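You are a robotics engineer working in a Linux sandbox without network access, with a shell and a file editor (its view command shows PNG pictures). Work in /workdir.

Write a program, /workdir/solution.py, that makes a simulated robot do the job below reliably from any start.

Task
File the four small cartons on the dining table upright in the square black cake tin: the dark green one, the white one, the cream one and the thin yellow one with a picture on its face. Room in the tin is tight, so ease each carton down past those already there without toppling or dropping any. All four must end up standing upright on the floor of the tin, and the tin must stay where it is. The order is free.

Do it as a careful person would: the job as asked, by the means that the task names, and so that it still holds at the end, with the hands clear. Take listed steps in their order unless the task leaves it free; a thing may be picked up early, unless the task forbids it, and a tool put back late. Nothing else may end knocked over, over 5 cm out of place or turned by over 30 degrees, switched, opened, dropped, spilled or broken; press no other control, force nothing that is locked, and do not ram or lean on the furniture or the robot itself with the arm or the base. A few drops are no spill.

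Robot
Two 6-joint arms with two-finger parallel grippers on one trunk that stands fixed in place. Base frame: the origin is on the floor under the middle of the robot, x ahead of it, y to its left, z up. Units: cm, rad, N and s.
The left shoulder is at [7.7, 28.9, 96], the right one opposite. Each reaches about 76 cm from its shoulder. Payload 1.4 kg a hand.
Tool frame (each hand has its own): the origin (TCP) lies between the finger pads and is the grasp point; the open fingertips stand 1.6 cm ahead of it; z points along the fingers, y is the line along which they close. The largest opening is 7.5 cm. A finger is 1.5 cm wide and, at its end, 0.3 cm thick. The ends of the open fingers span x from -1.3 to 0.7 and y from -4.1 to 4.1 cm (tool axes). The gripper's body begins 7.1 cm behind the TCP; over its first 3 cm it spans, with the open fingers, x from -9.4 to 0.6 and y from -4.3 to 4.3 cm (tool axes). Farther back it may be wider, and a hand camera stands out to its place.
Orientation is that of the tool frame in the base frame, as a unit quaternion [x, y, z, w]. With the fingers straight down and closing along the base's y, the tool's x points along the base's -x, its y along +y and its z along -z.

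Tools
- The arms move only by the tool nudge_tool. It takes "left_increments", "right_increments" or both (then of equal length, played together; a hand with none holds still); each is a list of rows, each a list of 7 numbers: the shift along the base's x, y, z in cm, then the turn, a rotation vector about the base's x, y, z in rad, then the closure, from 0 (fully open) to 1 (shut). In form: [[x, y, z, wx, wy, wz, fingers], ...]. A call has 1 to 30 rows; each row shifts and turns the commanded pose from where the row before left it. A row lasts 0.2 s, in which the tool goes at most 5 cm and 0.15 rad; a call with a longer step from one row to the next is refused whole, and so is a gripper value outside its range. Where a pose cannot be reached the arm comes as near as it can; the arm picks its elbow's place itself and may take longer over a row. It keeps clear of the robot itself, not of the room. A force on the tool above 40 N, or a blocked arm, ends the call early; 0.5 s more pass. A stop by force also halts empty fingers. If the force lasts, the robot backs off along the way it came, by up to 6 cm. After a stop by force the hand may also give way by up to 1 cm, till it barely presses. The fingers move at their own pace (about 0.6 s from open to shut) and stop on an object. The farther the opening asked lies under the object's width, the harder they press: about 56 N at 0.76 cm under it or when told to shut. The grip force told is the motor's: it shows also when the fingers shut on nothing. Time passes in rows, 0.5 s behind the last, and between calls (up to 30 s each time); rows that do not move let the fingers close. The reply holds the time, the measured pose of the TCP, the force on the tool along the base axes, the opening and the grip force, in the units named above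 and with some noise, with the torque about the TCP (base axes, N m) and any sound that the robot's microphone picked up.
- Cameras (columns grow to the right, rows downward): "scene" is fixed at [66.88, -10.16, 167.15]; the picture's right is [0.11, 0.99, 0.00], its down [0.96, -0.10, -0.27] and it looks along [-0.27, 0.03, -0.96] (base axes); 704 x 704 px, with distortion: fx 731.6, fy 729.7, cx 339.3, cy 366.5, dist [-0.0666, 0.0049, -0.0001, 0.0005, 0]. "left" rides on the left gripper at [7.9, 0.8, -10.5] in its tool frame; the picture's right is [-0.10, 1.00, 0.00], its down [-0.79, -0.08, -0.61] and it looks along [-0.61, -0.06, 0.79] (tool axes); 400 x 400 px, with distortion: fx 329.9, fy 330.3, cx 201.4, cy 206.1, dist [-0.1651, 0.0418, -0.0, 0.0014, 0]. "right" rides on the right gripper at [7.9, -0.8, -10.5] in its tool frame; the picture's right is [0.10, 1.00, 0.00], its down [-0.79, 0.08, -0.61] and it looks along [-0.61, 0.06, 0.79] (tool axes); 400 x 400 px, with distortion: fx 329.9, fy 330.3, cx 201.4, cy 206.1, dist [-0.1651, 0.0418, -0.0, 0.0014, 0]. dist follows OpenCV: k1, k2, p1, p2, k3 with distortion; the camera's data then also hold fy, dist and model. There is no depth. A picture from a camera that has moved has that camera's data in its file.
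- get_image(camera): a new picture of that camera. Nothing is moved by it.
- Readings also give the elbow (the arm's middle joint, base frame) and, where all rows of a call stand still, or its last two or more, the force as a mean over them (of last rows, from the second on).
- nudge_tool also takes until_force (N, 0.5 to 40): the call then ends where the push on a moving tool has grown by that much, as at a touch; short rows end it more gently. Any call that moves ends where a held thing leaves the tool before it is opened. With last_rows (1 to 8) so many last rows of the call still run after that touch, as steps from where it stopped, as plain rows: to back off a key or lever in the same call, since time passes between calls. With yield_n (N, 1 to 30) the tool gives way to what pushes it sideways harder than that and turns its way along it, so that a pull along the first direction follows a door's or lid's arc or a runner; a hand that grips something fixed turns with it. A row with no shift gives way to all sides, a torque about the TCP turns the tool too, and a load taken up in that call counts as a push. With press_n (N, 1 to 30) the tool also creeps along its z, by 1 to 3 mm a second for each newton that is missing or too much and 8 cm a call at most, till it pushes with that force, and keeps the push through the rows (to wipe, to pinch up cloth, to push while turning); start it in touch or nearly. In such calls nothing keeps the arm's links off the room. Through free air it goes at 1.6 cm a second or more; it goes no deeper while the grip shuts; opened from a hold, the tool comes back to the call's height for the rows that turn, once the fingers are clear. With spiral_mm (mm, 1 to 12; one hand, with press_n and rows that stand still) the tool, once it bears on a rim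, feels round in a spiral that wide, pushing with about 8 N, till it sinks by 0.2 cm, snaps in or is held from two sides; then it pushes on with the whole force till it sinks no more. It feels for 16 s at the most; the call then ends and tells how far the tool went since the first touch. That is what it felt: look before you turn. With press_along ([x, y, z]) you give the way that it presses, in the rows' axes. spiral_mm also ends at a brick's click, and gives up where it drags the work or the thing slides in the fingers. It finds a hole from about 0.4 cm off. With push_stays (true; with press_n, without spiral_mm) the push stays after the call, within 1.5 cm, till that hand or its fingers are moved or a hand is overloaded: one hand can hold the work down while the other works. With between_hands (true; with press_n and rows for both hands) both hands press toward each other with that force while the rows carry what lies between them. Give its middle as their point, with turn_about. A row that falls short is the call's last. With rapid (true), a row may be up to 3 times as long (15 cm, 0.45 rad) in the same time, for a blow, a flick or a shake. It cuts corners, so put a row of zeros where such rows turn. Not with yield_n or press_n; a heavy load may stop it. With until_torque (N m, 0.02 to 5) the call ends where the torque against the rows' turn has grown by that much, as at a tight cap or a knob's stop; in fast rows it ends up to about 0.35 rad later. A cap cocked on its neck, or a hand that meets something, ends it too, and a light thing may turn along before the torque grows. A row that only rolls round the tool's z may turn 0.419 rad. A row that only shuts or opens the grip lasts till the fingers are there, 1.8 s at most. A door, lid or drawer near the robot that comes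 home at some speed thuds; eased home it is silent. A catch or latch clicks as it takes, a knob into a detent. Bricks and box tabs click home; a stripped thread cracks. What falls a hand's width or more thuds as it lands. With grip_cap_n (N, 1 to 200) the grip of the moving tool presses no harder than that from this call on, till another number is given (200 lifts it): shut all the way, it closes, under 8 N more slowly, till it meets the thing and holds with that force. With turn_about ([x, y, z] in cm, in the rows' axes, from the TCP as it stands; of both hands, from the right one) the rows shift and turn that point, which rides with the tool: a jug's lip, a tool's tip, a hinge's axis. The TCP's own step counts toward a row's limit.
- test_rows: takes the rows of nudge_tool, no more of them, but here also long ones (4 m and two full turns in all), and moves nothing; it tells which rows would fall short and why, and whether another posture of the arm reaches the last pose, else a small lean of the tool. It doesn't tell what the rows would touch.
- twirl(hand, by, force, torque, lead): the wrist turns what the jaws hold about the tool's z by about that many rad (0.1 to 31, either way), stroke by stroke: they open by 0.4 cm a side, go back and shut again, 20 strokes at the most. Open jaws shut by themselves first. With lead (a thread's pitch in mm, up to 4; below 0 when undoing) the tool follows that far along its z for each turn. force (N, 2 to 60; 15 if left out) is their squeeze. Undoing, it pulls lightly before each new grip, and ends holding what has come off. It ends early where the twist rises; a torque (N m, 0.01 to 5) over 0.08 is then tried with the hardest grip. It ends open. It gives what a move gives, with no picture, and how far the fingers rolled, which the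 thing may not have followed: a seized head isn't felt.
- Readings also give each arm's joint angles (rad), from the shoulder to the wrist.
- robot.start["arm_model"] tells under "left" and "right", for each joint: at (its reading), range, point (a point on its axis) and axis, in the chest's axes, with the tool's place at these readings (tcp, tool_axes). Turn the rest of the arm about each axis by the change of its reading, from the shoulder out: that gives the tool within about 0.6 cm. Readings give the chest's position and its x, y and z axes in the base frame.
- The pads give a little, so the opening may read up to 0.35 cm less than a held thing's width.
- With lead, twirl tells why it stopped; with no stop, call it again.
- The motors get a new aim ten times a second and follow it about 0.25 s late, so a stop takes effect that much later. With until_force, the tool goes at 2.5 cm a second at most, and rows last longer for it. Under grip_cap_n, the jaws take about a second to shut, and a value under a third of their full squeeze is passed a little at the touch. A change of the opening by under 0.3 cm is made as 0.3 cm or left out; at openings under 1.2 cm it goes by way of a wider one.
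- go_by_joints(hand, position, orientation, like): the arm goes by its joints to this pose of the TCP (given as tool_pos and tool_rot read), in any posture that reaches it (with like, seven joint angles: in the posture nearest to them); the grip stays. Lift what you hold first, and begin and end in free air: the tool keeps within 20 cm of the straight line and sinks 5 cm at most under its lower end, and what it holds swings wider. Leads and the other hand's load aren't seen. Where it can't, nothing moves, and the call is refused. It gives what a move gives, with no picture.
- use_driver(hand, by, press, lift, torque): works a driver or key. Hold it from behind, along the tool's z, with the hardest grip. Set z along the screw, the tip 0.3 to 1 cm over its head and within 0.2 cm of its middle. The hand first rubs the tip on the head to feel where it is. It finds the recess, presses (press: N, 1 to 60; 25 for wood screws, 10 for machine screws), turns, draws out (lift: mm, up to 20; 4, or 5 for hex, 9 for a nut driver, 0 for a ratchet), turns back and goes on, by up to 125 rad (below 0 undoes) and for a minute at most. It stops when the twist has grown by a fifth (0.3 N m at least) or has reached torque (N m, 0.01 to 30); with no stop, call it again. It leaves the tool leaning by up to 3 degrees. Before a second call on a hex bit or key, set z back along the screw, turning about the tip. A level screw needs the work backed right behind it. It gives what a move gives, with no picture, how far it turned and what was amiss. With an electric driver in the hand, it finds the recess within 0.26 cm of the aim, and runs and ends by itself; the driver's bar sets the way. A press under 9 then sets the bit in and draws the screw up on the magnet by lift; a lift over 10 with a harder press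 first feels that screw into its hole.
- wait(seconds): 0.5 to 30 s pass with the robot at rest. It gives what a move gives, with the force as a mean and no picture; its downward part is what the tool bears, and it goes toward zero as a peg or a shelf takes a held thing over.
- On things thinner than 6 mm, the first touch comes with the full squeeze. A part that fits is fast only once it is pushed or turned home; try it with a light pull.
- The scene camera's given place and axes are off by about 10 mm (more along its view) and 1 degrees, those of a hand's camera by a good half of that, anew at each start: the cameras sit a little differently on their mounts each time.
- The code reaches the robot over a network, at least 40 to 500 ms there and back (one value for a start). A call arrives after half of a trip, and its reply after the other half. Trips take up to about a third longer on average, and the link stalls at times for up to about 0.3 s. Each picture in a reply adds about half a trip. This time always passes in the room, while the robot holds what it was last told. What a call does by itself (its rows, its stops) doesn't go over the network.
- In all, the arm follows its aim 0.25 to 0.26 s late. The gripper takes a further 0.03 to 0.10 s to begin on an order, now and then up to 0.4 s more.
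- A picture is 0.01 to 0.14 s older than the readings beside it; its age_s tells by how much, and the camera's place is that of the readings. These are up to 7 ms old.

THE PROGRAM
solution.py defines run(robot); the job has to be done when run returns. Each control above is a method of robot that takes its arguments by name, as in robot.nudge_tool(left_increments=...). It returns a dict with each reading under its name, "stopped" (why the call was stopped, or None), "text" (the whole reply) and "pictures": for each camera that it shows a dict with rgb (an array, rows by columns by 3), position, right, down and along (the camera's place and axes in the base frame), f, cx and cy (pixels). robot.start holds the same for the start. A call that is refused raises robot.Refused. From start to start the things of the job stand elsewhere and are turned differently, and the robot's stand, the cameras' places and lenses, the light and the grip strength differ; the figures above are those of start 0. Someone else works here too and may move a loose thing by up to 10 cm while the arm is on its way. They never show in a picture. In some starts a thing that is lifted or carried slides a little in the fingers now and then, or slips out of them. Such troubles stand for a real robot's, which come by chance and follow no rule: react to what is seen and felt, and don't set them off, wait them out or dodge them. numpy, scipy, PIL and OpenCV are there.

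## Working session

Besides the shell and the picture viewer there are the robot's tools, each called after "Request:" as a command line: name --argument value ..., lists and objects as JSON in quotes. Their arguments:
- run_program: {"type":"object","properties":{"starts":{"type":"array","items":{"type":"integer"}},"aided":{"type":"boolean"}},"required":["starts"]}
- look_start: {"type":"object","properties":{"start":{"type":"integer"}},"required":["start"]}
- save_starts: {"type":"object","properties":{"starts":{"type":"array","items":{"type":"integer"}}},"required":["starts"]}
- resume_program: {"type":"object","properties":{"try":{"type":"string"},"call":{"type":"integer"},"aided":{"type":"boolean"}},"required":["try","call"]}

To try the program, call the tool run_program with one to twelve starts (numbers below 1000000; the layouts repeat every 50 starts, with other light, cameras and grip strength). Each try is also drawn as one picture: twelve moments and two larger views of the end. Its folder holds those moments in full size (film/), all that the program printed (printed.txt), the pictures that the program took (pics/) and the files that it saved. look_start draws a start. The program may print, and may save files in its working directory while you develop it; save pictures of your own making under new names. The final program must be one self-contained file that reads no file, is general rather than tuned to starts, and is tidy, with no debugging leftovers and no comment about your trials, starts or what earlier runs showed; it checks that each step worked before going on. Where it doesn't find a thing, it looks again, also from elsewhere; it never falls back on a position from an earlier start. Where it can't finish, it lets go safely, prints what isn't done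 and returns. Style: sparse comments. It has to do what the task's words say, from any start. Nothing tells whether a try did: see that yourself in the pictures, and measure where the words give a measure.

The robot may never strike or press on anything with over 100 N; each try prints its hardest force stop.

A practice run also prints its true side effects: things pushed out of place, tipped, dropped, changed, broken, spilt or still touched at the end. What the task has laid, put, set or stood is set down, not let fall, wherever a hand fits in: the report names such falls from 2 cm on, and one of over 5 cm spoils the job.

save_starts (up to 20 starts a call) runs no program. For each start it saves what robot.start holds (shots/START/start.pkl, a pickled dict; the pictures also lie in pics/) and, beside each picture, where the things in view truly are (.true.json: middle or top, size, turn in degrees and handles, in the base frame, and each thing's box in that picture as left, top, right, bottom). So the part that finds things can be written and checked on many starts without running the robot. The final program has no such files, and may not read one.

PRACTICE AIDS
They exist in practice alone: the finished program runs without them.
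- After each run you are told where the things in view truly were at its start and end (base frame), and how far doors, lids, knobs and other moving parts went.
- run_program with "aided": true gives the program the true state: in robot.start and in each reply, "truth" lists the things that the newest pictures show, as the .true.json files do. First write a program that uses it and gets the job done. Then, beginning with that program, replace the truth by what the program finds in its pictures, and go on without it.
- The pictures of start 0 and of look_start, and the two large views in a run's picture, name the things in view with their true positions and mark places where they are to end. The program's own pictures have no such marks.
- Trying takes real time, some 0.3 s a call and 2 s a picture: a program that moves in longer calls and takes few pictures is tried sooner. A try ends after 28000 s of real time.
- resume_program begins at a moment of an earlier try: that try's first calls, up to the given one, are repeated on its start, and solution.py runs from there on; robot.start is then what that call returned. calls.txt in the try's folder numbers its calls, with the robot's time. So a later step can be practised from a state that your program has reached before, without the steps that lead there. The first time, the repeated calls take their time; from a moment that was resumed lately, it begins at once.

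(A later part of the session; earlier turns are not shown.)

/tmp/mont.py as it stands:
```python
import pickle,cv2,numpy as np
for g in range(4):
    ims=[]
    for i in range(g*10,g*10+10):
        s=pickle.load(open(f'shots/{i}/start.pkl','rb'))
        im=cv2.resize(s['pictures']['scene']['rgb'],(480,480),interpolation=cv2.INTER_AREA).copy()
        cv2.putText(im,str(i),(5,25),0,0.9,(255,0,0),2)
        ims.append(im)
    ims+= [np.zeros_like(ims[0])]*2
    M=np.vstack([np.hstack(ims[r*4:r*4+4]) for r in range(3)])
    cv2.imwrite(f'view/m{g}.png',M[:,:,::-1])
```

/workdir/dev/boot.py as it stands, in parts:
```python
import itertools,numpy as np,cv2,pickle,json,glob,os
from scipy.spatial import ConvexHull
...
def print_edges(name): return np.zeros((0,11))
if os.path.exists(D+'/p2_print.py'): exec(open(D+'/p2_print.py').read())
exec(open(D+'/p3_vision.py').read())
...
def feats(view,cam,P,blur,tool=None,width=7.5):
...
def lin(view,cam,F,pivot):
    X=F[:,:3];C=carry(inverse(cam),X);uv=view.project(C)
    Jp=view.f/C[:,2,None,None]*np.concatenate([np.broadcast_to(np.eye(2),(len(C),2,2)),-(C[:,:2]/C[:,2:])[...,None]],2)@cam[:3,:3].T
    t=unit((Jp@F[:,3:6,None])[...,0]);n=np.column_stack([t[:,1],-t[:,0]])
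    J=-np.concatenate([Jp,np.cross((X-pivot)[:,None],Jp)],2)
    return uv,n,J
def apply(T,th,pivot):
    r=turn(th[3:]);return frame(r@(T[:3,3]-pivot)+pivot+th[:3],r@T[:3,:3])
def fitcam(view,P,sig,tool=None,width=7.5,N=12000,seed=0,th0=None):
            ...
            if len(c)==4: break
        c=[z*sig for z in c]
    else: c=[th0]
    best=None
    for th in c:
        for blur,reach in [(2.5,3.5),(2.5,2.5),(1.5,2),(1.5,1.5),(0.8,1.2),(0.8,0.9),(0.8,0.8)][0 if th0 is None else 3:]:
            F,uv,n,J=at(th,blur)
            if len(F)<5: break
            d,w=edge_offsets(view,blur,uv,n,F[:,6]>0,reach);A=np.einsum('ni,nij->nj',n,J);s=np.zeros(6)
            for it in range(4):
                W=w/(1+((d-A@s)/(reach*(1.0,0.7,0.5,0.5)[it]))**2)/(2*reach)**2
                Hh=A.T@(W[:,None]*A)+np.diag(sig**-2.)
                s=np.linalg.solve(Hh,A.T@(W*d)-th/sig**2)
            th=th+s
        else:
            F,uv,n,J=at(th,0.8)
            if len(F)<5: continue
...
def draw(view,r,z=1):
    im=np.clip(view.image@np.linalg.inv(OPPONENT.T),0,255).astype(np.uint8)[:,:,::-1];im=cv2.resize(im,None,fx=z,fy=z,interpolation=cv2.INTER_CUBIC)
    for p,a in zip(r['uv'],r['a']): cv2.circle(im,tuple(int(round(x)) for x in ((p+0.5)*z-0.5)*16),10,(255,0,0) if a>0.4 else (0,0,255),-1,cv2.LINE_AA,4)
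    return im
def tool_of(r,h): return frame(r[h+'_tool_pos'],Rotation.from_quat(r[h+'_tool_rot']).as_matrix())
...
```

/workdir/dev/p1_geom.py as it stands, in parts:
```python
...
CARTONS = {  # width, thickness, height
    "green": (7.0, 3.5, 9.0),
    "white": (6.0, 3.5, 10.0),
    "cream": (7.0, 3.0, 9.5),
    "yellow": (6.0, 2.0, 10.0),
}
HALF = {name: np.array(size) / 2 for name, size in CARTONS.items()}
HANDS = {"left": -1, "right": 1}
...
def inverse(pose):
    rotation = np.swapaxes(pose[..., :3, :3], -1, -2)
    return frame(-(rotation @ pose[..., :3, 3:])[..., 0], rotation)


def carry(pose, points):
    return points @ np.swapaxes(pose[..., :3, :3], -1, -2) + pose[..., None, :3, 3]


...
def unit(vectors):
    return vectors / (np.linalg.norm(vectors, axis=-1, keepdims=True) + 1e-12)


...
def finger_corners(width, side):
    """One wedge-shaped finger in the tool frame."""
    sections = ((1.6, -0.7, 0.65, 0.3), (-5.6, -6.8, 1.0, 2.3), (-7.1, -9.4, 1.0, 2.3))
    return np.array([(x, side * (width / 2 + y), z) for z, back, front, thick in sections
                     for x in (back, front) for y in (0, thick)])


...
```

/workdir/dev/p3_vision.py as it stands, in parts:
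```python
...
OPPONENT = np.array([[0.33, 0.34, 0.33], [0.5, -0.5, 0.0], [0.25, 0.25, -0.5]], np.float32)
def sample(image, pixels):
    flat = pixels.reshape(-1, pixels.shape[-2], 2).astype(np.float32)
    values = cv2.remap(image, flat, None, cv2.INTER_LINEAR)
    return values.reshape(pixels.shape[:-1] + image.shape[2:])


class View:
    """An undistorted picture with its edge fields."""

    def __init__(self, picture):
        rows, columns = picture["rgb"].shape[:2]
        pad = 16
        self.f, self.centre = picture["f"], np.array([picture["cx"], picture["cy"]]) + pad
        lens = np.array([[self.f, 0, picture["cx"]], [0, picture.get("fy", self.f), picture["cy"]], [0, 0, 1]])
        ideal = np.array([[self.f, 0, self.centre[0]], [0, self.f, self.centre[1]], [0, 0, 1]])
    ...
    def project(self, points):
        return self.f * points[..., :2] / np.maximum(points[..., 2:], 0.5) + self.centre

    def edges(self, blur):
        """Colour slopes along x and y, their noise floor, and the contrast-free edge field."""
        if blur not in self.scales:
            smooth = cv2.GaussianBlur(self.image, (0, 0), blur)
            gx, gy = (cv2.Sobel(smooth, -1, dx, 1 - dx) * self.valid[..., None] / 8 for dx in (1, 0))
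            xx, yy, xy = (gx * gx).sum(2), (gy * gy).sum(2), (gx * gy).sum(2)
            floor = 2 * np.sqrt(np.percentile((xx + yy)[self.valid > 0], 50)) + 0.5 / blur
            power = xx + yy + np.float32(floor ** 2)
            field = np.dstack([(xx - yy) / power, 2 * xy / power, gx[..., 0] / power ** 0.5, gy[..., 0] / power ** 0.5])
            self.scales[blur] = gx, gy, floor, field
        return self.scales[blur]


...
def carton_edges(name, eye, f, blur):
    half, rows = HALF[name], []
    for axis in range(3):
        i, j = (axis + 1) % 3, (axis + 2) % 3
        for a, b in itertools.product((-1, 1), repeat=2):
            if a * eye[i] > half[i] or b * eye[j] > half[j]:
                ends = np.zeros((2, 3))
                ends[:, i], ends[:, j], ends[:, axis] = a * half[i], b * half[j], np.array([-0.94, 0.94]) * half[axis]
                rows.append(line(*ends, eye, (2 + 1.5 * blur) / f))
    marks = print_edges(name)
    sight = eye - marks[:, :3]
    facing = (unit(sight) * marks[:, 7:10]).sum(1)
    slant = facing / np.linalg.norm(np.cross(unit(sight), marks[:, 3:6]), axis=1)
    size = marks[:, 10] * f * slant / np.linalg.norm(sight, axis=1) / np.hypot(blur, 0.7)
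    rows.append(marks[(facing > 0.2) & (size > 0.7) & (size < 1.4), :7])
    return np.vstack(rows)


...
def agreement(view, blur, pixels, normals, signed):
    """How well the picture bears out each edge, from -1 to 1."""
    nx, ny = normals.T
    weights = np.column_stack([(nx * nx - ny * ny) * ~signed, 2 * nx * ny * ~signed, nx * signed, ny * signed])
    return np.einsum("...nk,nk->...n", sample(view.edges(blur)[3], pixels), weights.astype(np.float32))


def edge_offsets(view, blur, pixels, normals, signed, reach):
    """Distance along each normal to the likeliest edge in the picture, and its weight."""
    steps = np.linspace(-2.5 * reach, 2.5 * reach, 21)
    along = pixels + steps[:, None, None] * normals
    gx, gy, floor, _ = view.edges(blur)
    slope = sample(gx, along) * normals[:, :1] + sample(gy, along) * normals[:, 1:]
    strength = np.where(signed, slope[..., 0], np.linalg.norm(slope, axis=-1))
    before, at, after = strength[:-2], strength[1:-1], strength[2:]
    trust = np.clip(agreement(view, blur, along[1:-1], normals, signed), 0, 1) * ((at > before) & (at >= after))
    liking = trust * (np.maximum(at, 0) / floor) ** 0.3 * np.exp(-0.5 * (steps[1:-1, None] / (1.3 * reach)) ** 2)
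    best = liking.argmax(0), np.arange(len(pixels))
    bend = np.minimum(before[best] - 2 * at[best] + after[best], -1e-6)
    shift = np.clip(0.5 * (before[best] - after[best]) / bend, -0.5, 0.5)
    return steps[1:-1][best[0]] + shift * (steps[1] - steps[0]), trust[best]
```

```bash
cd /workdir; cat dev/tex.py; cat dev/mont.py; ls view | head -50; cat runs/003_start0/printed.txt | head -50
```

```text
from boot import *
G=pickle.load(open(D+'/G.pkl','rb'))
FACES={'top':((1,0,0),(0,-1,0)),'front':((1,0,0),(0,0,-1)),'back':((-1,0,0),(0,0,-1)),'end':((0,1,0),(0,0,-1)),'end2':((0,-1,0),(0,0,-1))}
RES=0.05;A={}
for p,P,cam,T,th,q in G:
    if q<0.6: continue
    v=View(p);Tt=apply(T,th,T[:3,3]);eye=cam[:3,3]
    sol={n:solid(carry(P[n],corners(-HALF[n]-.1,HALF[n]+.1))) for n in P if n!='tin'}
    for k,c in enumerate([finger_corners(6.3,1),finger_corners(6.3,-1),finger_corners(8.7,1),finger_corners(8.7,-1),PALM+[0,0,0.6]]): sol[k]=solid(carry(Tt,c))
    for n in CARTONS:
        for fn,(a,b) in FACES.items():
            a,b=np.array(a,float),np.array(b,float);nr=np.cross(b,a);h=HALF[n];w,hh=abs(a)@h,abs(b)@h;c=nr*(abs(nr)@h)
            e=carry(inverse(P[n]),eye[None])[0]-c;res=v.f*(unit(e)@nr)/np.linalg.norm(e)
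            if res<5.5: continue
            uu,vv=np.meshgrid(np.arange(-w+RES/2,w,RES),np.arange(-hh+RES/2,hh,RES))
            X=carry(P[n],(c+uu[...,None]*a+vv[...,None]*b).reshape(-1,3));C=carry(inverse(cam),X).reshape(uu.shape+(3,));uv=v.project(C)
            ok=(sample(v.valid,uv)>0.99).ravel()&(C[...,2].ravel()>2)
            if ok.mean()<0.97: continue
            if any(blocked(X[::7],eye,s).mean()>0.01 for m,s in sol.items() if m!=n) or behind_tin(carry(inverse(P['tin']),X[::7]),carry(inverse(P['tin']),eye[None])[0]).mean()>0.01: continue
            A.setdefault((n,fn),[]).append((res,sample(v.image,uv)))
pickle.dump(A,open(D+'/faces.pkl','wb'))
rows=[];T={}
for n in CARTONS:
    row=[]
    for fn in FACES:
        L=sorted(A.get((n,fn),[]),key=lambda x:-x[0])[:25];print(n,fn,len(L),end="; ")
        im=np.zeros((210,150,3),np.uint8)
        if L:
            S=np.array([x/np.percentile(x[...,0],70)*(80 if n=='green' and fn!='back' else 200) for _,x in L]);m=np.median(S,0);T[n,fn]=m
            im[:m.shape[0],:m.shape[1]]=np.clip(m@np.linalg.inv(OPPONENT.T),0,255)[...,::-1]
        row.append(im)
    rows.append(np.hstack(row));print()
cv2.imwrite(D+'/../view/a.png',np.vstack([np.hstack(rows[:2]),np.hstack(rows[2:])]));pickle.dump(T,open(D+'/tex.pkl','wb'))
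import sys,cv2,numpy as np
def mont(files,out,cols=4,size=400):
    ims=[]
    for f in files:
        im=cv2.imread(f) if isinstance(f,str) else f
        im=cv2.resize(im,(size,size),interpolation=cv2.INTER_AREA if im.shape[0]>size else cv2.INTER_CUBIC)
        if isinstance(f,str): cv2.putText(im,f.split('/')[-1][:-4],(3,14),0,0.5,(0,0,255),1)
        ims.append(im)
    while len(ims)%cols: ims.append(np.zeros_like(ims[0]))
    cv2.imwrite(out,np.vstack([np.hstack(ims[i:i+cols]) for i in range(0,len(ims),cols)]))
if __name__=='__main__':
    mont(sys.argv[4:],sys.argv[1],int(sys.argv[2]),int(sys.argv[3]))
a.png
m0.png
m1.png
m2.png
m3.png
park     t=2.2 l cmd [ 30.  35. 105.] err [ 0.54 -5.47 -2.04] rot [0.11 0.69 0.11] F [0.6, -0.4, -2.0] w 7.49 0.0 None []
t: 2.2
left_tool_pos: [30.54, 29.53, 102.96]
left_tool_rot: [-0.001, 1.0, 0.001, -0.006]
left_ft_force: [0.6, -0.4, -2.0]
left_torque: [0.06, -0.1, 0.02]
left_grip_width: 7.49
left_grasp_force: 0.0
left_joint angles: [0.017, 0.093, 0.0, 1.532, 1.529, 1.573, 0.019]
left_elbow: [10.39, 29.9, 122.31]
left hand out of reach, approached as far as the arm can: row 8 (row 8: joint 4 at its end (1 is at the shoulder); short by 2.8 cm and 0.0 rad)
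right_tool_pos: [33.64, -20.55, 97.21]
right_tool_rot: [0.001, 1.0, 0.004, 0.001]
right_ft_force: [0.7, -1.0, -0.1]
right_torque: [-0.01, 0.0, 0.02]
right_grip_width: 7.49
right_grasp_force: 0.1
right_joint angles: [0.283, 0.232, 0.0, 1.595, 1.309, 1.562, 0.283]
right_elbow: [13.78, -27.7, 121.7]
left joints allow a turn about the tool's z of: [2.094, -2.094]
chest position: [0.01, 0.01, 95.97]
chest axes: [[1.0, 0.0, 0.0], [0.0, 1.0, 0.0], [0.0, 0.0, 1.0]]
dict_keys(['stopped', 'text', 't', 'left_tool_pos', 'left_tool_rot', 'left_ft_force', 'left_torque', 'left_grip_width', 'left_grasp_force', 'left_joint angles', 'left_elbow', 'left hand out of reach, approached as far as the arm can', 'right_tool_pos', 'right_tool_rot', 'right_ft_force', 'right_torque', 'right_grip_width', 'right_grasp_force', 'right_joint angles', 'right_elbow', "left joints allow a turn about the tool's z of", 'chest position', 'chest axes', 'truth', 'pictures'])
park     t=4.2 r cmd [ 30. -40. 105.] err [ 0.75  4.38 -1.96] rot [-0.11  0.23 -0.34] F [-0.7, 1.0, -2.4] w 7.49 0.0 None []
taken
dict_keys(['stopped', 'text', 'taken', 'truth', 'pictures'])
view     t=6.6 r cmd [ 35.91 -20.58  97.  ] err [ 0.89  3.62 -1.43] rot [ 0.39 -0.85 -0.43] F [2.0, -0.4, 1.4] w 7.49 0.0 None []
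pre      t=8.0 r cmd [ 35.91 -20.58  93.  ] err [ 0.73  3.99 -1.88] rot [-0.3   0.14  0.22] F [4.4, 2.0, 1.1] w 7.49 0.0 None []
still    t=9.1 r cmd [ 35.91 -20.58  93.  ] err [ 0.72  3.98 -1.9 ] rot [-0.33  0.24  0.23] F [3.6, 0.9, 0.2] w 7.49 0.1 None []
still    t=9.9 r cmd [ 35.91 -20.58  93.  ] err [ 0.72  3.97 -1.9 ] rot [-0.33  0.24  0.23] F [2.3, 2.1, 1.0] w 7.49 0.2 None []
y+.2     t=10.7 r cmd [ 35.91 -20.38  93.  ] err [ 0.66  3.93 -1.87] rot [-0.09  0.32  0.21] F [3.0, 0.6, 0.2] w 7.49 0.2 None []
y+.2     t=11.5 r cmd [ 35.91 -20.18  93.  ] err [ 0.6   3.87 -1.86] rot [0.05 0.36 0.15] F [-3.1, -2.1, -0.3] w 7.49 0.1 None []
y+.2     t=12.3 r cmd [ 35.91 -19.98  93.  ] err [ 0.51  3.89 -1.86] rot [0.05 0.36 0.15] F [-3.2, -2.7, -0.2] w 7.49 0.2 None []
y+.2     t=13.2 r cmd [ 35.91 -19.78  93.  ] err [ 0.45  3.85 -1.88] rot [0.11 0.38 0.3 ] F [-1.2, -1.9, -0.3] w 7.49 0.0 None []
y-.2     t=14.0 r cmd [ 35.91 -19.98  93.  ] err [ 0.48  4.   -1.86] rot [0.14 0.44 0.16] F [-0.9, -1.0, -0.4] w 7.49 0.1 None []
y-.2     t=14.8 r cmd [ 35.91 -20.18  93.  ] err [ 0.51  4.11 -1.85] rot [0.08 0.42 0.02] F [0.5, 0.6, -0.3] w 7.49 0.1 None []
y-.2     t=15.6 r cmd [ 35.91 -20.38  93.  ] err [ 0.57  4.15 -1.86] rot [0.08 0.42 0.02] F [5.4, 3.8, 1.1] w 7.49 0.0 None []
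y-.2     t=16.4 r cmd [ 35.91 -20.58  93.  ] err [ 0.65  4.11 -1.88] rot [ 0.02  0.4  -0.12] F [2.0, 3.4, -0.8] w 7.49 0.0 None []
z+.2     t=17.2 r cmd [ 35.91 -20.58  93.2 ] err [ 0.68  4.02 -2.05] rot [-0.    0.28 -0.28] F [2.2, 1.7, -0.6] w 7.49 0.0 None []
z+.2     t=18.0 r cmd [ 35.91 -20.58  93.4 ] err [ 0.6   4.02 -2.21] rot [ 0.02  0.4  -0.12] F [0.9, 1.0, -2.6] w 7.49 0.1 None []
z+.2     t=18.8 r cmd [ 35.91 -20.58  93.6 ] err [ 0.51  3.96 -2.36] rot [-0.02  0.54 -0.14] F [-0.2, 1.0, -2.5] w 7.49 0.0 None []
z-.2     t=19.6 r cmd [ 35.91 -20.58  93.4 ] err [ 0.51  3.97 -2.17] rot [-0.02  0.54 -0.14] F [-0.4, 0.2, -1.3] w 7.49 0.0 None []
z-.2     t=20.5 r cmd [ 35.91 -20.58  93.2 ] err [ 0.54  3.98 -1.95] rot [-0.09  0.41 -0.2 ] F [0.5, 1.1, 0.3] w 7.49 0.0 None []
z-.2     t=21.3 r cmd [ 35.91 -20.58  93.  ] err [ 0.78  4.07 -1.6 ] rot [ 0.18 -0.09 -0.11] F [-1.8, 0.9, 1.4] w 7.49 0.1 None []
pre2     t=22.9 r cmd [ 41.14 -16.78  86.54] err [ 1.8   3.99 -0.79] rot [ 1.06 -2.94 -0.01] F [-1.0, -1.9, 2.2] w 7.49 0.2 None []
at       t=24.7 r cmd [ 44.  -14.7  83. ] err [ 0.48  3.75 -1.99] rot [-0.01  0.23  0.1 ] F [-2.4, -1.6, 2.7] w 7.49 0.1 None []
shut     t=28.2 r cmd [ 44.  -14.7  83. ] err [ 0.77  3.84 -1.85] rot [ 0.02 -0.48 -0.38] F [-1.8, -0.8, 1.3] w 3.46 6.2 None []
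t: 28.2
left_tool_pos: [30.59, 29.52, 103.08]
left_tool_rot: [-0.001, 1.0, 0.001, -0.004]
```

View /workdir/start0/pics/000_scene.png

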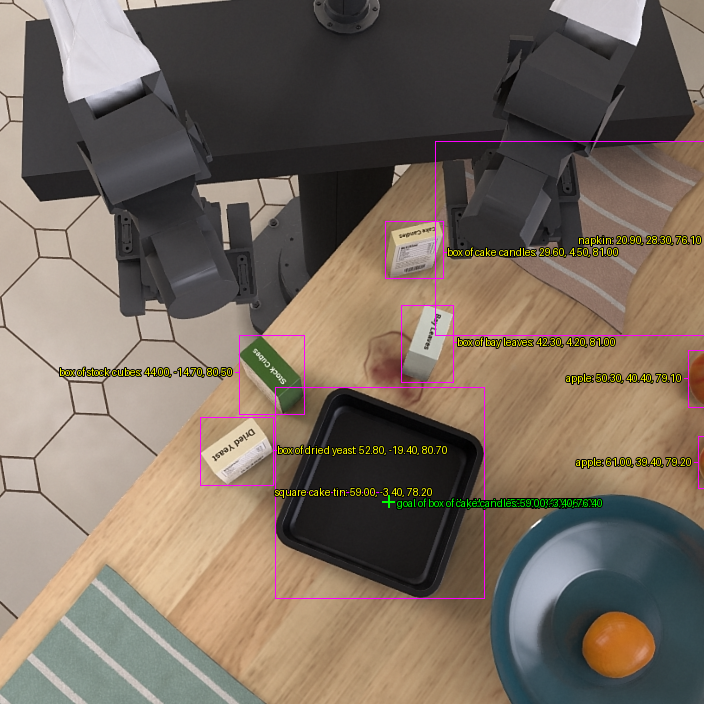

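View /workdir/runs/003_start0/film.png

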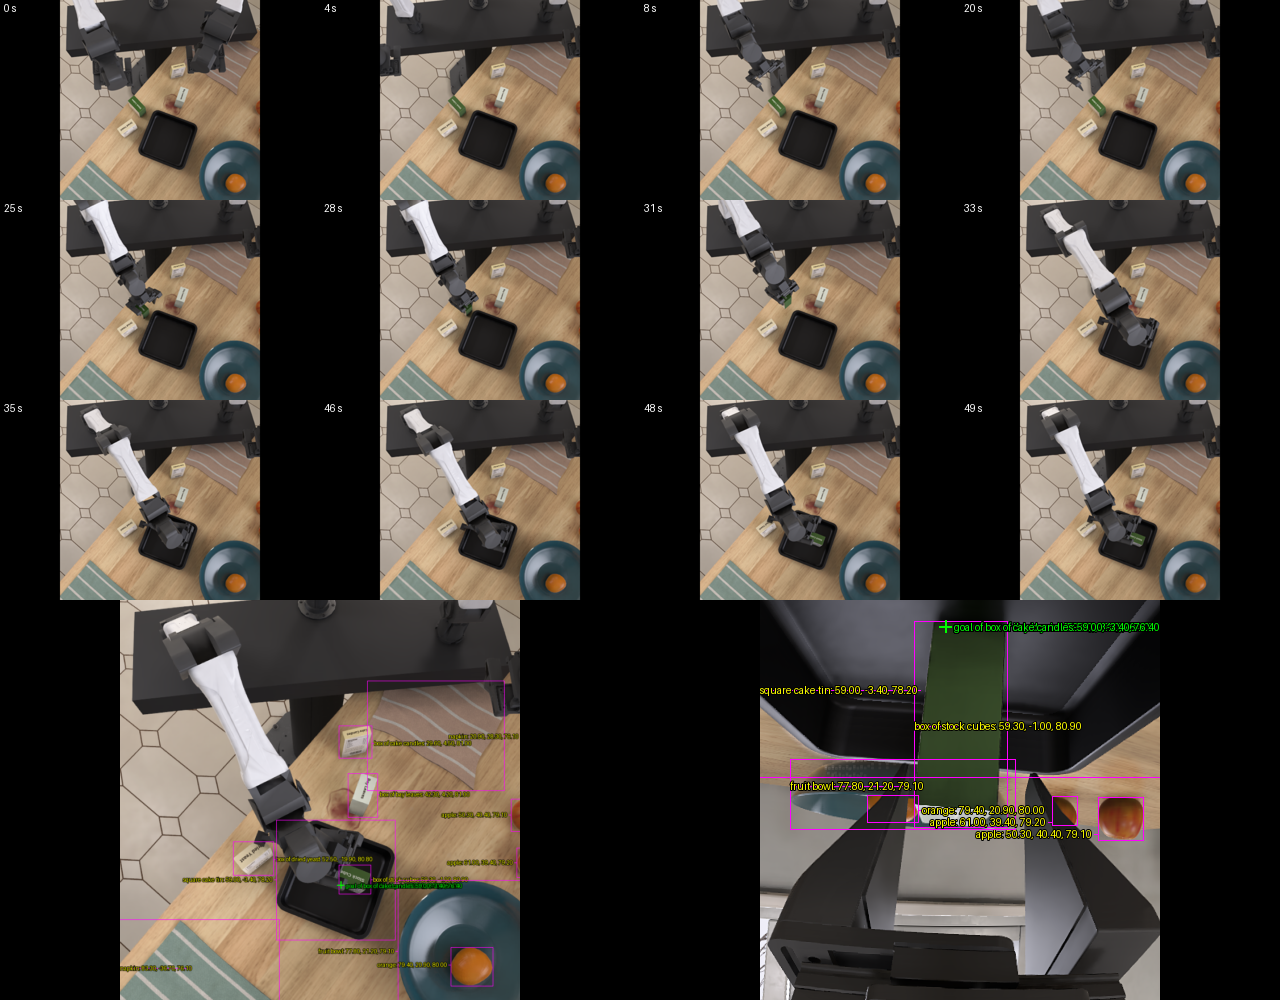

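```bash
cd /workdir/dev; python3 - <<'E'
from boot import *
T=pickle.load(open('tex.pkl','rb'));A=pickle.load(open('faces.pkl','rb'))
rows=[]
for n in CARTONS:
    row=[]
    for fn in ('top','front','back'):
        im=np.zeros((210,150,3),np.uint8)
        if (n,fn) in T:
            m=T[n,fn];im[:m.shape[0],:m.shape[1]]=np.clip(m@np.linalg.inv(OPPONENT.T),0,255)[...,::-1]
        print(n,fn,len(A.get((n,fn),[])),sorted([round(x[0],1) for x in A.get((n,fn),[])])[::-1][:5])
        row.append(im)
    rows.append(np.hstack(row))
cv2.imwrite('../view/a.png',cv2.resize(np.vstack([np.hstack(rows[:2]),np.hstack(rows[2:])]),None,fx=1.5,fy=1.5,interpolation=cv2.INTER_CUBIC))
E
```

```text
green top 38 [np.float64(15.2), np.float64(12.7), np.float64(12.6), np.float64(11.4), np.float64(11.4)]
green front 8 [np.float64(8.9), np.float64(8.1), np.float64(7.8), np.float64(7.6), np.float64(7.1)]
green back 13 [np.float64(8.1), np.float64(7.8), np.float64(7.2), np.float64(6.9), np.float64(6.7)]
white top 62 [np.float64(17.0), np.float64(14.9), np.float64(14.4), np.float64(14.4), np.float64(13.9)]
white front 14 [np.float64(9.8), np.float64(8.0), np.float64(7.6), np.float64(6.7), np.float64(6.5)]
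white back 14 [np.float64(10.0), np.float64(9.5), np.float64(9.5), np.float64(8.5), np.float64(8.3)]
cream top 10 [np.float64(11.3), np.float64(10.5), np.float64(8.4), np.float64(7.8), np.float64(6.2)]
cream front 4 [np.float64(7.3), np.float64(6.4), np.float64(6.3), np.float64(6.1)]
cream back 2 [np.float64(6.1), np.float64(5.7)]
yellow top 71 [np.float64(17.3), np.float64(15.2), np.float64(14.1), np.float64(13.7), np.float64(13.2)]
yellow front 24 [np.float64(9.2), np.float64(8.6), np.float64(8.2), np.float64(7.7), np.float64(7.5)]
yellow back 3 [np.float64(7.1), np.float64(6.8), np.float64(6.0)]
```

View /workdir/view/a.png

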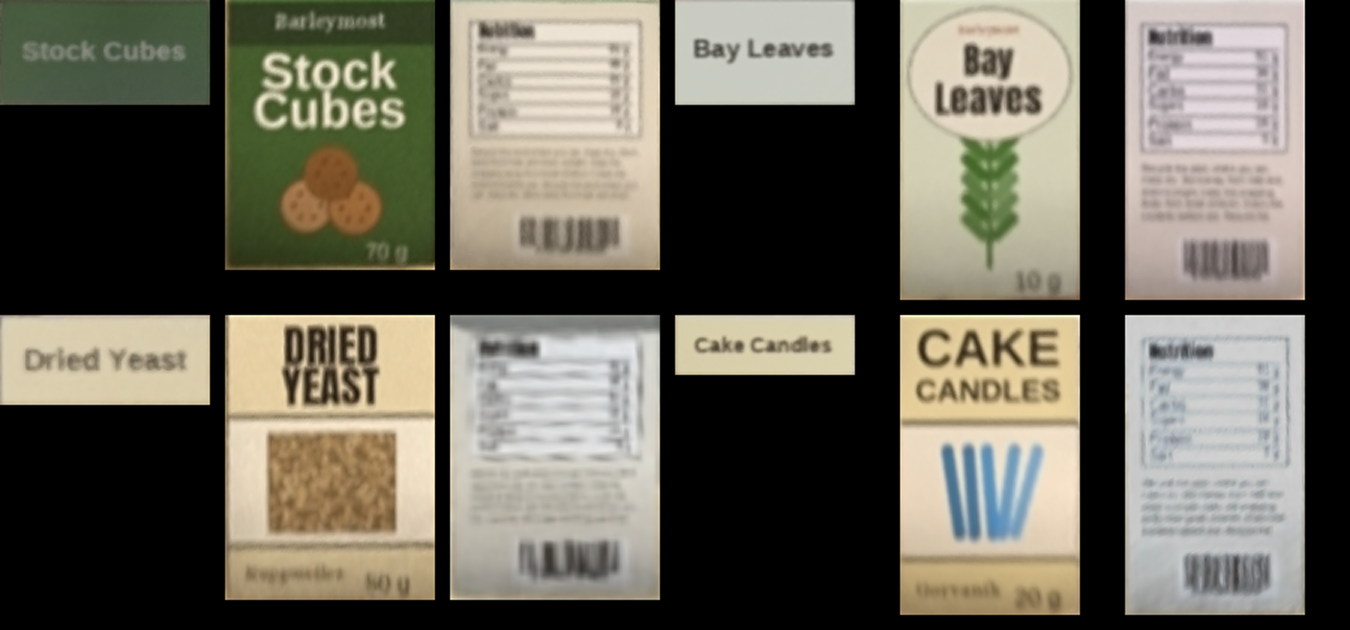

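```bash
cd /workdir/dev; cat > mkatlas.py <<'E'
import pickle,numpy as np,cv2,base64,zlib,textwrap,lzma
T=pickle.load(open('tex.pkl','rb'))
names=['green','white','cream','yellow'];tiles=[]
def clean(m,b=4):
    m=m[...,0].copy();m=cv2.copyMakeBorder(m[b:-b,b:-b],b,b,b,b,cv2.BORDER_REPLICATE);return m
for n in names:
    m=clean(T[n,'top'],5);m=m-np.median(m)
    m=m+0.8*(m-cv2.GaussianBlur(m,(0,0),1.2))
    m=cv2.resize(m,(64,32),interpolation=cv2.INTER_AREA);s=1 if n=='green' else -1
    a=np.clip(s*m/np.percentile(s*m,99),0,1);a=np.floor(a*2.999+0.15).clip(0,2)
    tiles.append(a*1.5 if n=='green' else 3-a*1.5)
def face(m,green=False):
    m=clean(m,3)
    if not green:
        top=np.percentile(m,92,axis=1);y=np.arange(len(m));c=np.polyfit(y,top,2);m=m/np.polyval(c,y)[:,None]
    else:
        top=np.median(m[:,4:12],axis=1);y=np.arange(len(m));c=np.polyfit(y[35:],top[35:],1);m=m/np.polyval(c,y)[:,None]
    m=cv2.resize(m.astype(np.float32),(48,64),interpolation=cv2.INTER_AREA)
    return m
for n in names:
    m=face(T[n,'front'],n=='green')
    a=np.digitize(m,[0.82,1.3,1.95]) if n=='green' else np.digitize(m,[0.38,0.6,0.8])
    tiles.append(a.T)
m=np.median([face(T[n,'back']) for n in('green','white','yellow')],0)
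tiles.append(np.digitize(m,[0.42,0.62,0.82]).T)
A=np.floor(np.vstack(tiles)).astype(np.uint8)
blob=zlib.compress(A.tobytes(),9);print(A.shape,len(blob),len(lzma.compress(A.tobytes())))
b=base64.b64encode(blob).decode()
open('p2_print.py','w').write('''# The print on the cartons in four greys, 64 pixels a row: four tops, then four fronts and the back, on their sides.
PRINT = np.frombuffer(zlib.decompress(base64.b64decode(
'''+'\n'.join('    "%s"'%l for l in textwrap.wrap(b,112))+'''
)), np.uint8).reshape(-1, 64).astype(np.float32)


@functools.cache
def print_edges(name):
    """Edge rows of a carton's print, each followed by its face's normal and its scale in cm."""
    index, half, grain, rows = list(CARTONS).index(name), HALF[name], 0.04, []
    faces = ((PRINT[32 * index:][:32], (1, 0, 0), (0, -1, 0)),
             (PRINT[128 + 48 * index:][:48].T, (1, 0, 0), (0, 0, -1)),
             (PRINT[320:].T, (-1, 0, 0), (0, 0, -1)))
    for tile, right, down in faces:
        axes, normal = np.array([right, down], float), np.cross(down, right)
        extent = np.abs(axes) @ half
        size = np.round(2 * extent / grain).astype(int)
        for scale in (0.06, 0.12, 0.24, 0.48):
            smooth = cv2.GaussianBlur(cv2.resize(tile, size), (0, 0), scale / grain)
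            gy, gx = np.gradient(smooth)
            slope = np.hypot(gx, gy)
            spots = np.dstack(np.indices(slope.shape)[::-1])
            ahead = unit(np.dstack([gx, gy]))
            places = (spots + 0.5) / size * 2 * extent - extent
            ridge = (slope >= sample(slope, spots + ahead)) & (slope >= sample(slope, spots - ahead))
            slope *= ridge & (np.abs(places) < extent - 1.6 * scale).all(2)
            least = max(0.4 * slope.max(), 0.12 * grain / scale)
            while slope.max() > least:
                y, x = np.unravel_index(slope.argmax(), slope.shape)
                direction = np.cross(ahead[y, x] @ axes, normal)
                rows.append(np.r_[places[y, x] @ axes + normal * half, direction, 1, normal, scale])
                cv2.circle(slope, (int(x), int(y)), int((0.1 + 1.4 * scale) / grain), 0, -1)
    return np.array(rows)
''')
cv2.imwrite('../view/a.png',cv2.resize(A.T*85,None,fx=3.6,fy=3.6,interpolation=cv2.INTER_NEAREST))
E
python3 mkatlas.py; sed -i 's/^import itertools,/import zlib,base64,functools,itertools,/' boot.py; wc p2_print.py; python3 - <<'E'
from boot import *
import time
for n in CARTONS:
    t=time.time();E=print_edges(n);print(n,[[int(((E[:,10]==s)&(E[:,7:10]@nr>.5)).sum()) for s in(.06,.12,.24,.48)] for nr in([0,0,1],[0,-1,0],[0,1,0])],time.time()-t)
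G=pickle.load(open('G.pkl','rb'))
for blur in(0.8,1.5,2.5,4.5):
  acc={}
  for p,P,cam,T,th,q in G[::4]:
    v=View(p);F=feats(v,cam,P,blur,apply(T,th,T[:3,3]));uv,n,J=lin(v,cam,F,cam[:3,3]);a=agreement(v,blur,uv,n,F[:,6]>0)
    for b,nm in enumerate(P):
        for s in(0,1):
            k=(F[:,7]==b)&(F[:,6]==s)
            if k.sum()>10: acc.setdefault((nm,s),[]).append((a[k].mean(),k.sum()))
  print(blur,{k:(np.percentile(np.array(x)[:,0],[10,50]).round(2).tolist(),int(np.median(np.array(x)[:,1]))) for k,x in sorted(acc.items())})
E
```

```text
(368, 64) 1946 1752
  56  260 4615 p2_print.py
green [[72, 41, 23, 13], [376, 198, 76, 26], [134, 51, 28, 10]] 0.07570648193359375
white [[61, 33, 21, 10], [154, 86, 44, 19], [92, 43, 26, 11]] 0.05629467964172363
cream [[71, 41, 25, 14], [186, 118, 49, 22], [139, 54, 28, 12]] 0.06169295310974121
yellow [[56, 33, 21, 2], [192, 121, 63, 22], [92, 43, 26, 11]] 0.05232954025268555
0.8 {('cream', 0): ([0.61, 0.71], 66), ('cream', 1): ([0.69, 0.87], 32), ('green', 0): ([0.68, 0.84], 77), ('green', 1): ([0.71, 0.83], 72), ('tin', 0): ([0.44, 0.62], 88), ('tin', 1): ([0.61, 0.84], 142), ('white', 0): ([0.73, 0.8], 112), ('white', 1): ([0.84, 0.92], 65), ('yellow', 0): ([0.63, 0.74], 98), ('yellow', 1): ([0.62, 0.88], 57)}
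1.5 {('cream', 0): ([0.6, 0.7], 50), ('cream', 1): ([0.62, 0.9], 25), ('green', 0): ([0.66, 0.82], 58), ('green', 1): ([0.76, 0.86], 41), ('tin', 0): ([0.42, 0.58], 67), ('tin', 1): ([0.67, 0.86], 109), ('white', 0): ([0.71, 0.8], 85), ('white', 1): ([0.82, 0.92], 41), ('yellow', 0): ([0.6, 0.71], 75), ('yellow', 1): ([0.79, 0.88], 40)}
2.5 {('cream', 0): ([0.5, 0.61], 39), ('cream', 1): ([0.4, 0.91], 18), ('green', 0): ([0.58, 0.74], 44), ('green', 1): ([0.68, 0.83], 24), ('tin', 0): ([0.33, 0.51], 50), ('tin', 1): ([0.78, 0.88], 83), ('white', 0): ([0.65, 0.72], 68), ('white', 1): ([0.77, 0.91], 27), ('yellow', 0): ([0.53, 0.64], 57), ('yellow', 1): ([0.65, 0.86], 24)}
4.5 {('cream', 0): ([0.27, 0.48], 27), ('cream', 1): ([0.6, 0.73], 17), ('green', 0): ([0.38, 0.58], 31), ('green', 1): ([0.54, 0.77], 18), ('tin', 0): ([0.21, 0.46], 18), ('tin', 1): ([0.73, 0.86], 36), ('white', 0): ([0.48, 0.55], 47), ('white', 1): ([0.55, 0.78], 20), ('yellow', 0): ([0.37, 0.47], 39), ('yellow', 1): ([0.46, 0.58], 23)}
```

View /workdir/view/a.png

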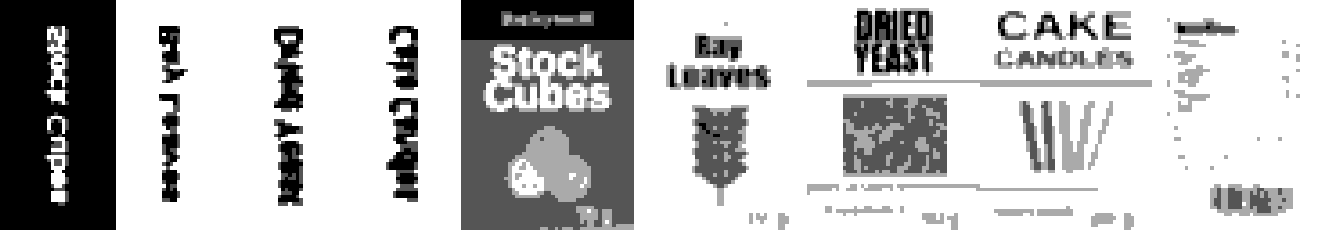

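```bash
cd /workdir/dev; python3 - <<'E'
s=open('mkatlas.py').read()
s=s.replace("a=np.floor(a*2.999+0.15).clip(0,2)\n    tiles.append(a*1.5 if n=='green' else 3-a*1.5)","a=np.digitize(a,[0.25,0.5,0.75])\n    tiles.append(a if n=='green' else 3-a)")
s=s.replace("tiles.append(np.digitize(m,[0.42,0.62,0.82]).T)","m=m/cv2.GaussianBlur(cv2.dilate(m,np.ones((5,5))),(0,0),2)\ntiles.append(np.digitize(m,[0.5,0.7,0.86]).T)")
s=s.replace("a=np.digitize(m,[0.82,1.3,1.95]) if n=='green' else np.digitize(m,[0.38,0.6,0.8])","m[40:46]=m[40:46] if n!='cream' else m[40:46]\n    m=cv2.medianBlur(m,3)*0+m\n    if n=='cream': m[27:45,11:37]=np.median(m[27:45,11:37])\n    a=np.digitize(m,[0.82,1.3,1.95]) if n=='green' else np.digitize(m,[0.38,0.6,0.76])\n    a[56:]=1 if n=='green' else 3")
open('mkatlas.py','w').write(s)
E
python3 mkatlas.py
cat >> p3_vision.py <<'E'
E
python3 - <<'E'
s=open('/workdir/dev/p3_vision.py').read()
old=s[s.index('        if blur not in self.scales:'):s.index('        return self.scales[blur]')]
s=s.replace('''        """Colour slopes along x and y, their noise floor, and the contrast-free edge field."""\n'''+old,'''        if blur not in self.scales:
            self.scales[blur] = edge_field(self.image, self.valid, blur)
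''')
s=s.replace('''class View:''','''def edge_field(image, valid, blur):
    """Colour slopes along x and y, their noise floor, and the contrast-free field of edges and slopes."""
    smooth = cv2.GaussianBlur(image, (0, 0), blur)
    gx, gy = (cv2.Sobel(smooth, -1, dx, 1 - dx) * valid[..., None] / 8 for dx in (1, 0))
    xx, yy, xy = (gx * gx).sum(2), (gy * gy).sum(2), (gx * gy).sum(2)
    floor = 2 * np.sqrt(np.median((xx + yy)[valid > 0])) + 0.5 / blur
    power = xx + yy + np.float32(floor ** 2)
    field = np.dstack([(xx - yy) / power, 2 * xy / power, gx[..., 0] / power ** 0.5, gy[..., 0] / power ** 0.5])
    return gx, gy, floor, field


def field_weights(normals, signed):
    nx, ny = normals.T
    weights = [(nx * nx - ny * ny) * ~signed, 2 * nx * ny * ~signed, nx * signed, ny * signed]
    return np.column_stack(weights).astype(np.float32)


class View:''')
old=s[s.index('    nx, ny = normals.T\n    weights = np.column_stack([(nx'):s.index('def edge_offsets')]
s=s.replace(old,'''    return np.einsum("...nk,nk->...n", sample(view.edges(blur)[3], pixels), field_weights(normals, signed))


''')
s=s.replace("rows.append(marks[(facing > 0.2) & (size > 0.7) & (size < 1.4), :7])","rows.append(marks[(facing > 0.2) & (size > 0.7) & ((size < 1.4) | (marks[:, 10] < 0.1)), :7])")
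open('/workdir/dev/p3_vision.py','w').write(s)
E
cat > fing.py <<'E'
from boot import *
V=[]
for i in range(40):
    s=pickle.load(open(f'../shots/{i}/start.pkl','rb'))
    for h in HANDS:
        v=View(s['pictures'][h]);V.append((i,h,v,inverse(tool_of(s,h))@v.nominal,s[h+'_grip_width']))
if __name__=='__main__':
    print(V[0][3],V[1][3],np.array([x[3] for x in V[1::2]]).std(0).max(),[round(x[2].f) for x in V[:20]])
    v=V[9][2];C=V[9][3];p=pickle.load(open(f'../shots/4/start.pkl','rb'))['pictures']['right']
    K=np.array([[p['f'],0,p['cx']],[0,p['fy'],p['cy']],[0,0,1]])
    im=p['rgb'][...,::-1];print(im.shape)
    ims=[]
    for k in(9,3,14,21):
        v,C=V[k][2:4];im=np.clip(v.image@np.linalg.inv(OPPONENT.T),0,255);im=(255*(im/255)**0.6).astype(np.uint8)[:,:,::-1]
        im=cv2.resize(im,None,fx=1.5,fy=1.5,interpolation=cv2.INTER_CUBIC)
        for sd in(1,-1):
            for u in v.project(carry(inverse(C),finger_corners(7.5,sd))): cv2.circle(im,tuple(int(x) for x in u*1.5),2,(0,0,255),-1)
        ims.append(im[250:])
    cv2.imwrite('../view/b.png',np.vstack([np.hstack(ims[:2]),np.hstack(ims[2:])]))
E
python3 fing.py
```

```text
(368, 64) 1865 1704
[[ -0.09  -0.79  -0.61   7.96]
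 [  1.    -0.07  -0.06   0.75]
 [  0.    -0.61   0.79 -10.5 ]
 [  0.     0.     0.     1.  ]] [[  0.1   -0.79  -0.61   7.89]
 [  0.99   0.08   0.06  -0.82]
 [  0.    -0.61   0.79 -10.48]
 [  0.     0.     0.     1.  ]] 0.12602939506209865 [330, 330, 330, 330, 330, 330, 330, 330, 330, 330, 330, 330, 330, 330, 330, 330, 330, 330, 330, 330]
(400, 400, 3)
```

View /workdir/view/b.png

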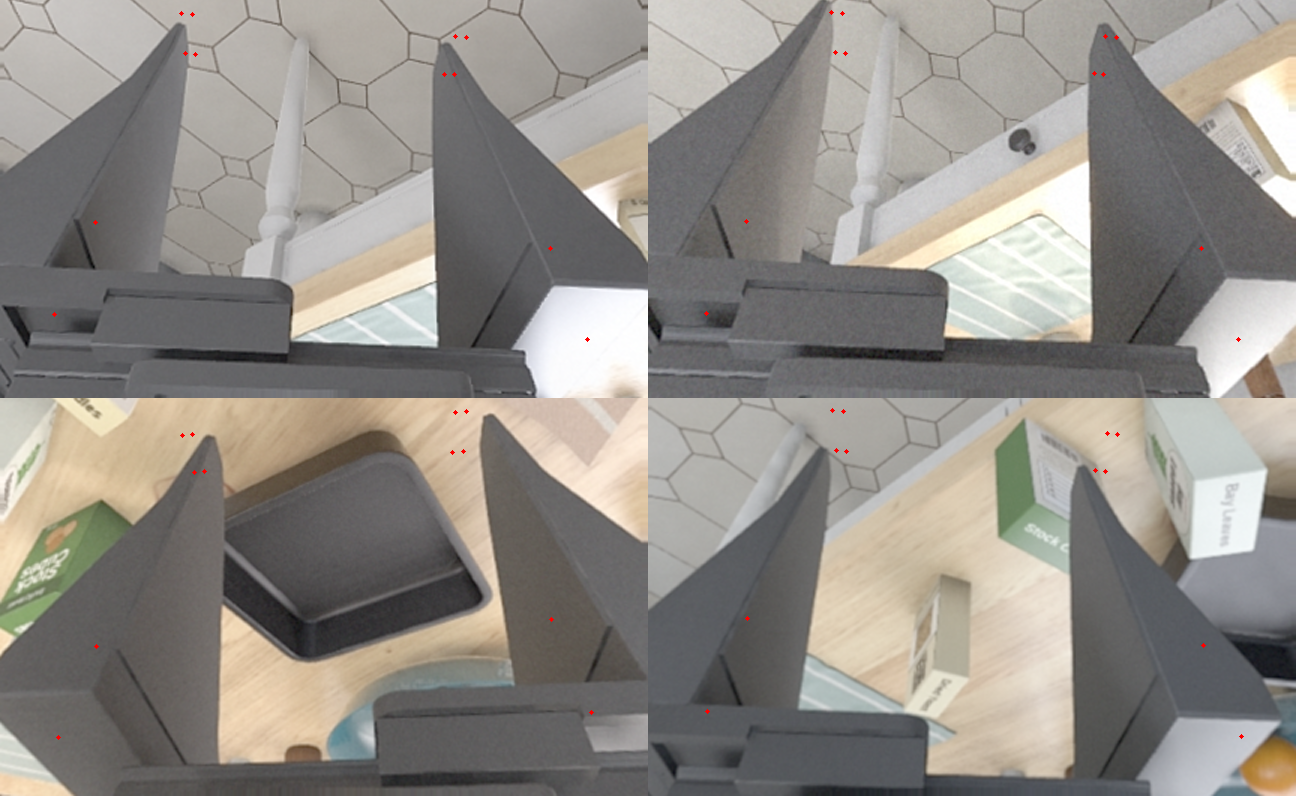

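```bash
cd /workdir/dev; cat > fing2.py <<'E'
from fing import *
ZI=np.array([1.6,0.9,0,-1.5,-4.]);ZO=np.array([1.6,0.6,-0.4,-2,-4.5])
def poly(p):
    inner=np.column_stack([p[:5],0*ZI+p[10],ZI]);outer=np.column_stack([0.65+(1.6-ZO)*0.05,p[5:10],ZO])
    return np.vstack([inner[::-1],[[0.65,p[10],1.6]],outer])
def rows(p,w,per=None):
    L=poly(p);out=[]
    for s in(1,-1):
        Q=L*[1,s,1]+[0,s*w/2,0]
        for k,(a,b) in enumerate(zip(Q,Q[1:])):
            n=[10,7,5,4,5,2,4,4,7,10][k];t=(np.arange(n)+.5)/n
            out.append(np.column_stack([a+np.outer(t,b-a),np.tile(unit(b-a),(n,1)),np.zeros((n,2))]))
    return np.vstack(out)
p=np.array([-0.7,-1.3,-2.0,-3.3,-5.4, 0.3,0.45,0.65,1.2,2.0, 0.])
sig=np.array([.6,.6,.6,.01,.01,.01]);rng=np.random.default_rng(0)
TH=[None]*len(V)
def assoc(v,C,th,F,blur,reach):
    cam=apply(C,th,C[:3,3]);uv,n,J=lin(v,cam,F,cam[:3,3]);ok=sample(v.valid,uv)>.99
    d,w=edge_offsets(v,blur,uv,n,F[:,6]>0,reach);return cam,uv,n,np.einsum('ni,nij->nj',n,J),d,w*ok
for it in range(9):
    HH=np.eye(11)*1;g=np.zeros(11);Q=[]
    for k,(i,h,v,C,w) in enumerate(V):
        F=rows(p,7.5)
        if it in(0,4):
            uv,n,J=lin(v,C,F,C[:3,3]);Z=rng.normal(size=(6000,6));S=agreement(v,3,uv+(Z@(J*sig).reshape(-1,6).T).reshape(len(Z),-1,2),n,F[:,6]>0).sum(1)-0.3*(Z*Z).sum(1)
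            TH[k]=Z[S.argmax()]*sig;sched=[(2.5,4),(2.5,3),(1.5,2),(1.5,2)]
        else: sched=[(1.5,2) if it<3 else (0.8,1.2)]*2
        for blur,reach in sched:
            cam,uv,n,A,d,W=assoc(v,C,TH[k],F,blur,reach);W=W/(1+(d/reach)**2)/(2*reach)**2
            H=A.T@(W[:,None]*A)+np.diag(sig**-2);TH[k]=TH[k]+np.linalg.solve(H,A.T@(W*d)-TH[k]/sig**2)
        cam,uv,n,A,d,W=assoc(v,C,TH[k],F,blur,reach);q=W.mean();rms=np.sqrt((W*d*d).sum()/W.sum());W=W/(1+(d/reach)**2)/(2*reach)**2;Q.append((q,rms))
        B=np.column_stack([((v.project(carry(inverse(cam),rows(p+0.01*e,7.5)[:,:3]))-uv)*n).sum(1)/0.01 for e in np.eye(11)])
        H=A.T@(W[:,None]*A)+np.diag(sig**-2);X=B.T@(W[:,None]*A)@np.linalg.inv(H)
        if q>0.5:
            HH+=B.T@(W[:,None]*B)-X@A.T@(W[:,None]*B);g+=B.T@(W*d)-X@(A.T@(W*d)-TH[k]/sig**2)
        v.scales.clear()
    HH[10,10]+=1e6
    p=p+np.linalg.solve(HH,g);T=np.array(TH)
    print(it,p,'q',np.percentile(np.array(Q)[:,0],[0,10,50]),'rms',np.median(np.array(Q)[:,1]).round(2),'mean',T.mean(0)*[1,1,1,57,57,57],'sd',T.std(0)*[1,1,1,57,57,57])
print(poly(p).round(2).tolist());print(T[::2].mean(0),T[1::2].mean(0));print(np.sqrt(np.diag(np.linalg.inv(H))))
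ims=[]
for k in(9,3,14,int(np.argmin(np.array(Q)[:,0]))):
    i,h,v,C,w=V[k];cam,uv,n,A,d,W=assoc(v,C,TH[k],rows(p,7.5),0.8,1);ims.append(draw(v,dict(uv=uv,a=W),1.5)[250:])
cv2.imwrite('../view/b.png',np.vstack([np.hstack(ims[:2]),np.hstack(ims[2:])]))
E
python3 fing2.py
```

```text
0 [-0.53 -1.22 -1.87 -2.78 -4.56  0.29  0.45  0.5   1.    1.92  0.  ] q [0.55 0.77 0.82] rms 1.59 mean [ 0.07  0.07  0.51 -0.03  0.05  0.  ] sd [0.47 0.36 0.55 0.19 0.11 0.11]
1 [-0.43 -1.13 -1.86 -2.8  -4.46  0.27  0.44  0.51  0.92  1.86  0.  ] q [0.56 0.82 0.88] rms 0.63 mean [ 0.08  0.07  0.2  -0.03 -0.1   0.  ] sd [0.48 0.36 0.58 0.21 0.14 0.12]
2 [-0.43 -1.11 -1.86 -2.8  -4.45  0.26  0.42  0.51  0.9   1.84  0.  ] q [0.55 0.83 0.89] rms 0.46 mean [ 0.04  0.07  0.12 -0.03  0.    0.  ] sd [0.48 0.36 0.58 0.22 0.15 0.14]
3 [-0.44 -1.11 -1.86 -2.8  -4.45  0.26  0.42  0.51  0.9   1.84  0.  ] q [0.55 0.84 0.9 ] rms 0.41 mean [ 0.03  0.07  0.1  -0.03  0.02  0.  ] sd [0.48 0.36 0.59 0.27 0.23 0.18]
4 [-0.44 -1.11 -1.86 -2.81 -4.45  0.26  0.42  0.51  0.9   1.84  0.  ] q [0.57 0.84 0.89] rms 0.44 mean [ 0.02  0.07  0.1  -0.03  0.03  0.  ] sd [0.48 0.36 0.58 0.23 0.15 0.14]
5 [-0.44 -1.11 -1.86 -2.8  -4.45  0.26  0.41  0.51  0.9   1.83  0.  ] q [0.55 0.84 0.9 ] rms 0.41 mean [ 0.02  0.07  0.1  -0.03  0.03  0.  ] sd [0.48 0.36 0.59 0.27 0.23 0.18]
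6 [-0.44 -1.11 -1.86 -2.8  -4.45  0.26  0.41  0.51  0.9   1.83  0.  ] q [0.55 0.84 0.9 ] rms 0.41 mean [ 0.02  0.07  0.1  -0.03  0.04  0.  ] sd [0.48 0.36 0.59 0.27 0.24 0.18]
7 [-0.44 -1.11 -1.86 -2.8  -4.45  0.26  0.41  0.51  0.9   1.83  0.  ] q [0.55 0.84 0.9 ] rms 0.41 mean [ 0.02  0.07  0.1  -0.03  0.04  0.  ] sd [0.48 0.36 0.59 0.27 0.24 0.18]
8 [-0.44 -1.11 -1.86 -2.8  -4.45  0.26  0.41  0.51  0.9   1.83  0.  ] q [0.55 0.84 0.9 ] rms 0.41 mean [ 0.02  0.07  0.1  -0.03  0.04  0.  ] sd [0.48 0.36 0.59 0.27 0.24 0.18]
[[-4.45, 0.0, -4.0], [-2.8, 0.0, -1.5], [-1.86, 0.0, 0.0], [-1.11, 0.0, 0.9], [-0.44, 0.0, 1.6], [0.65, 0.0, 1.6], [0.65, 0.26, 1.6], [0.7, 0.41, 0.6], [0.75, 0.51, -0.4], [0.83, 0.9, -2.0], [0.96, 1.83, -4.5]]
[-0.    0.01  0.04 -0.   -0.    0.  ] [ 0.04  0.13  0.15  0.    0.   -0.  ]
[0.07 0.13 0.09 0.01 0.01 0.01]
```

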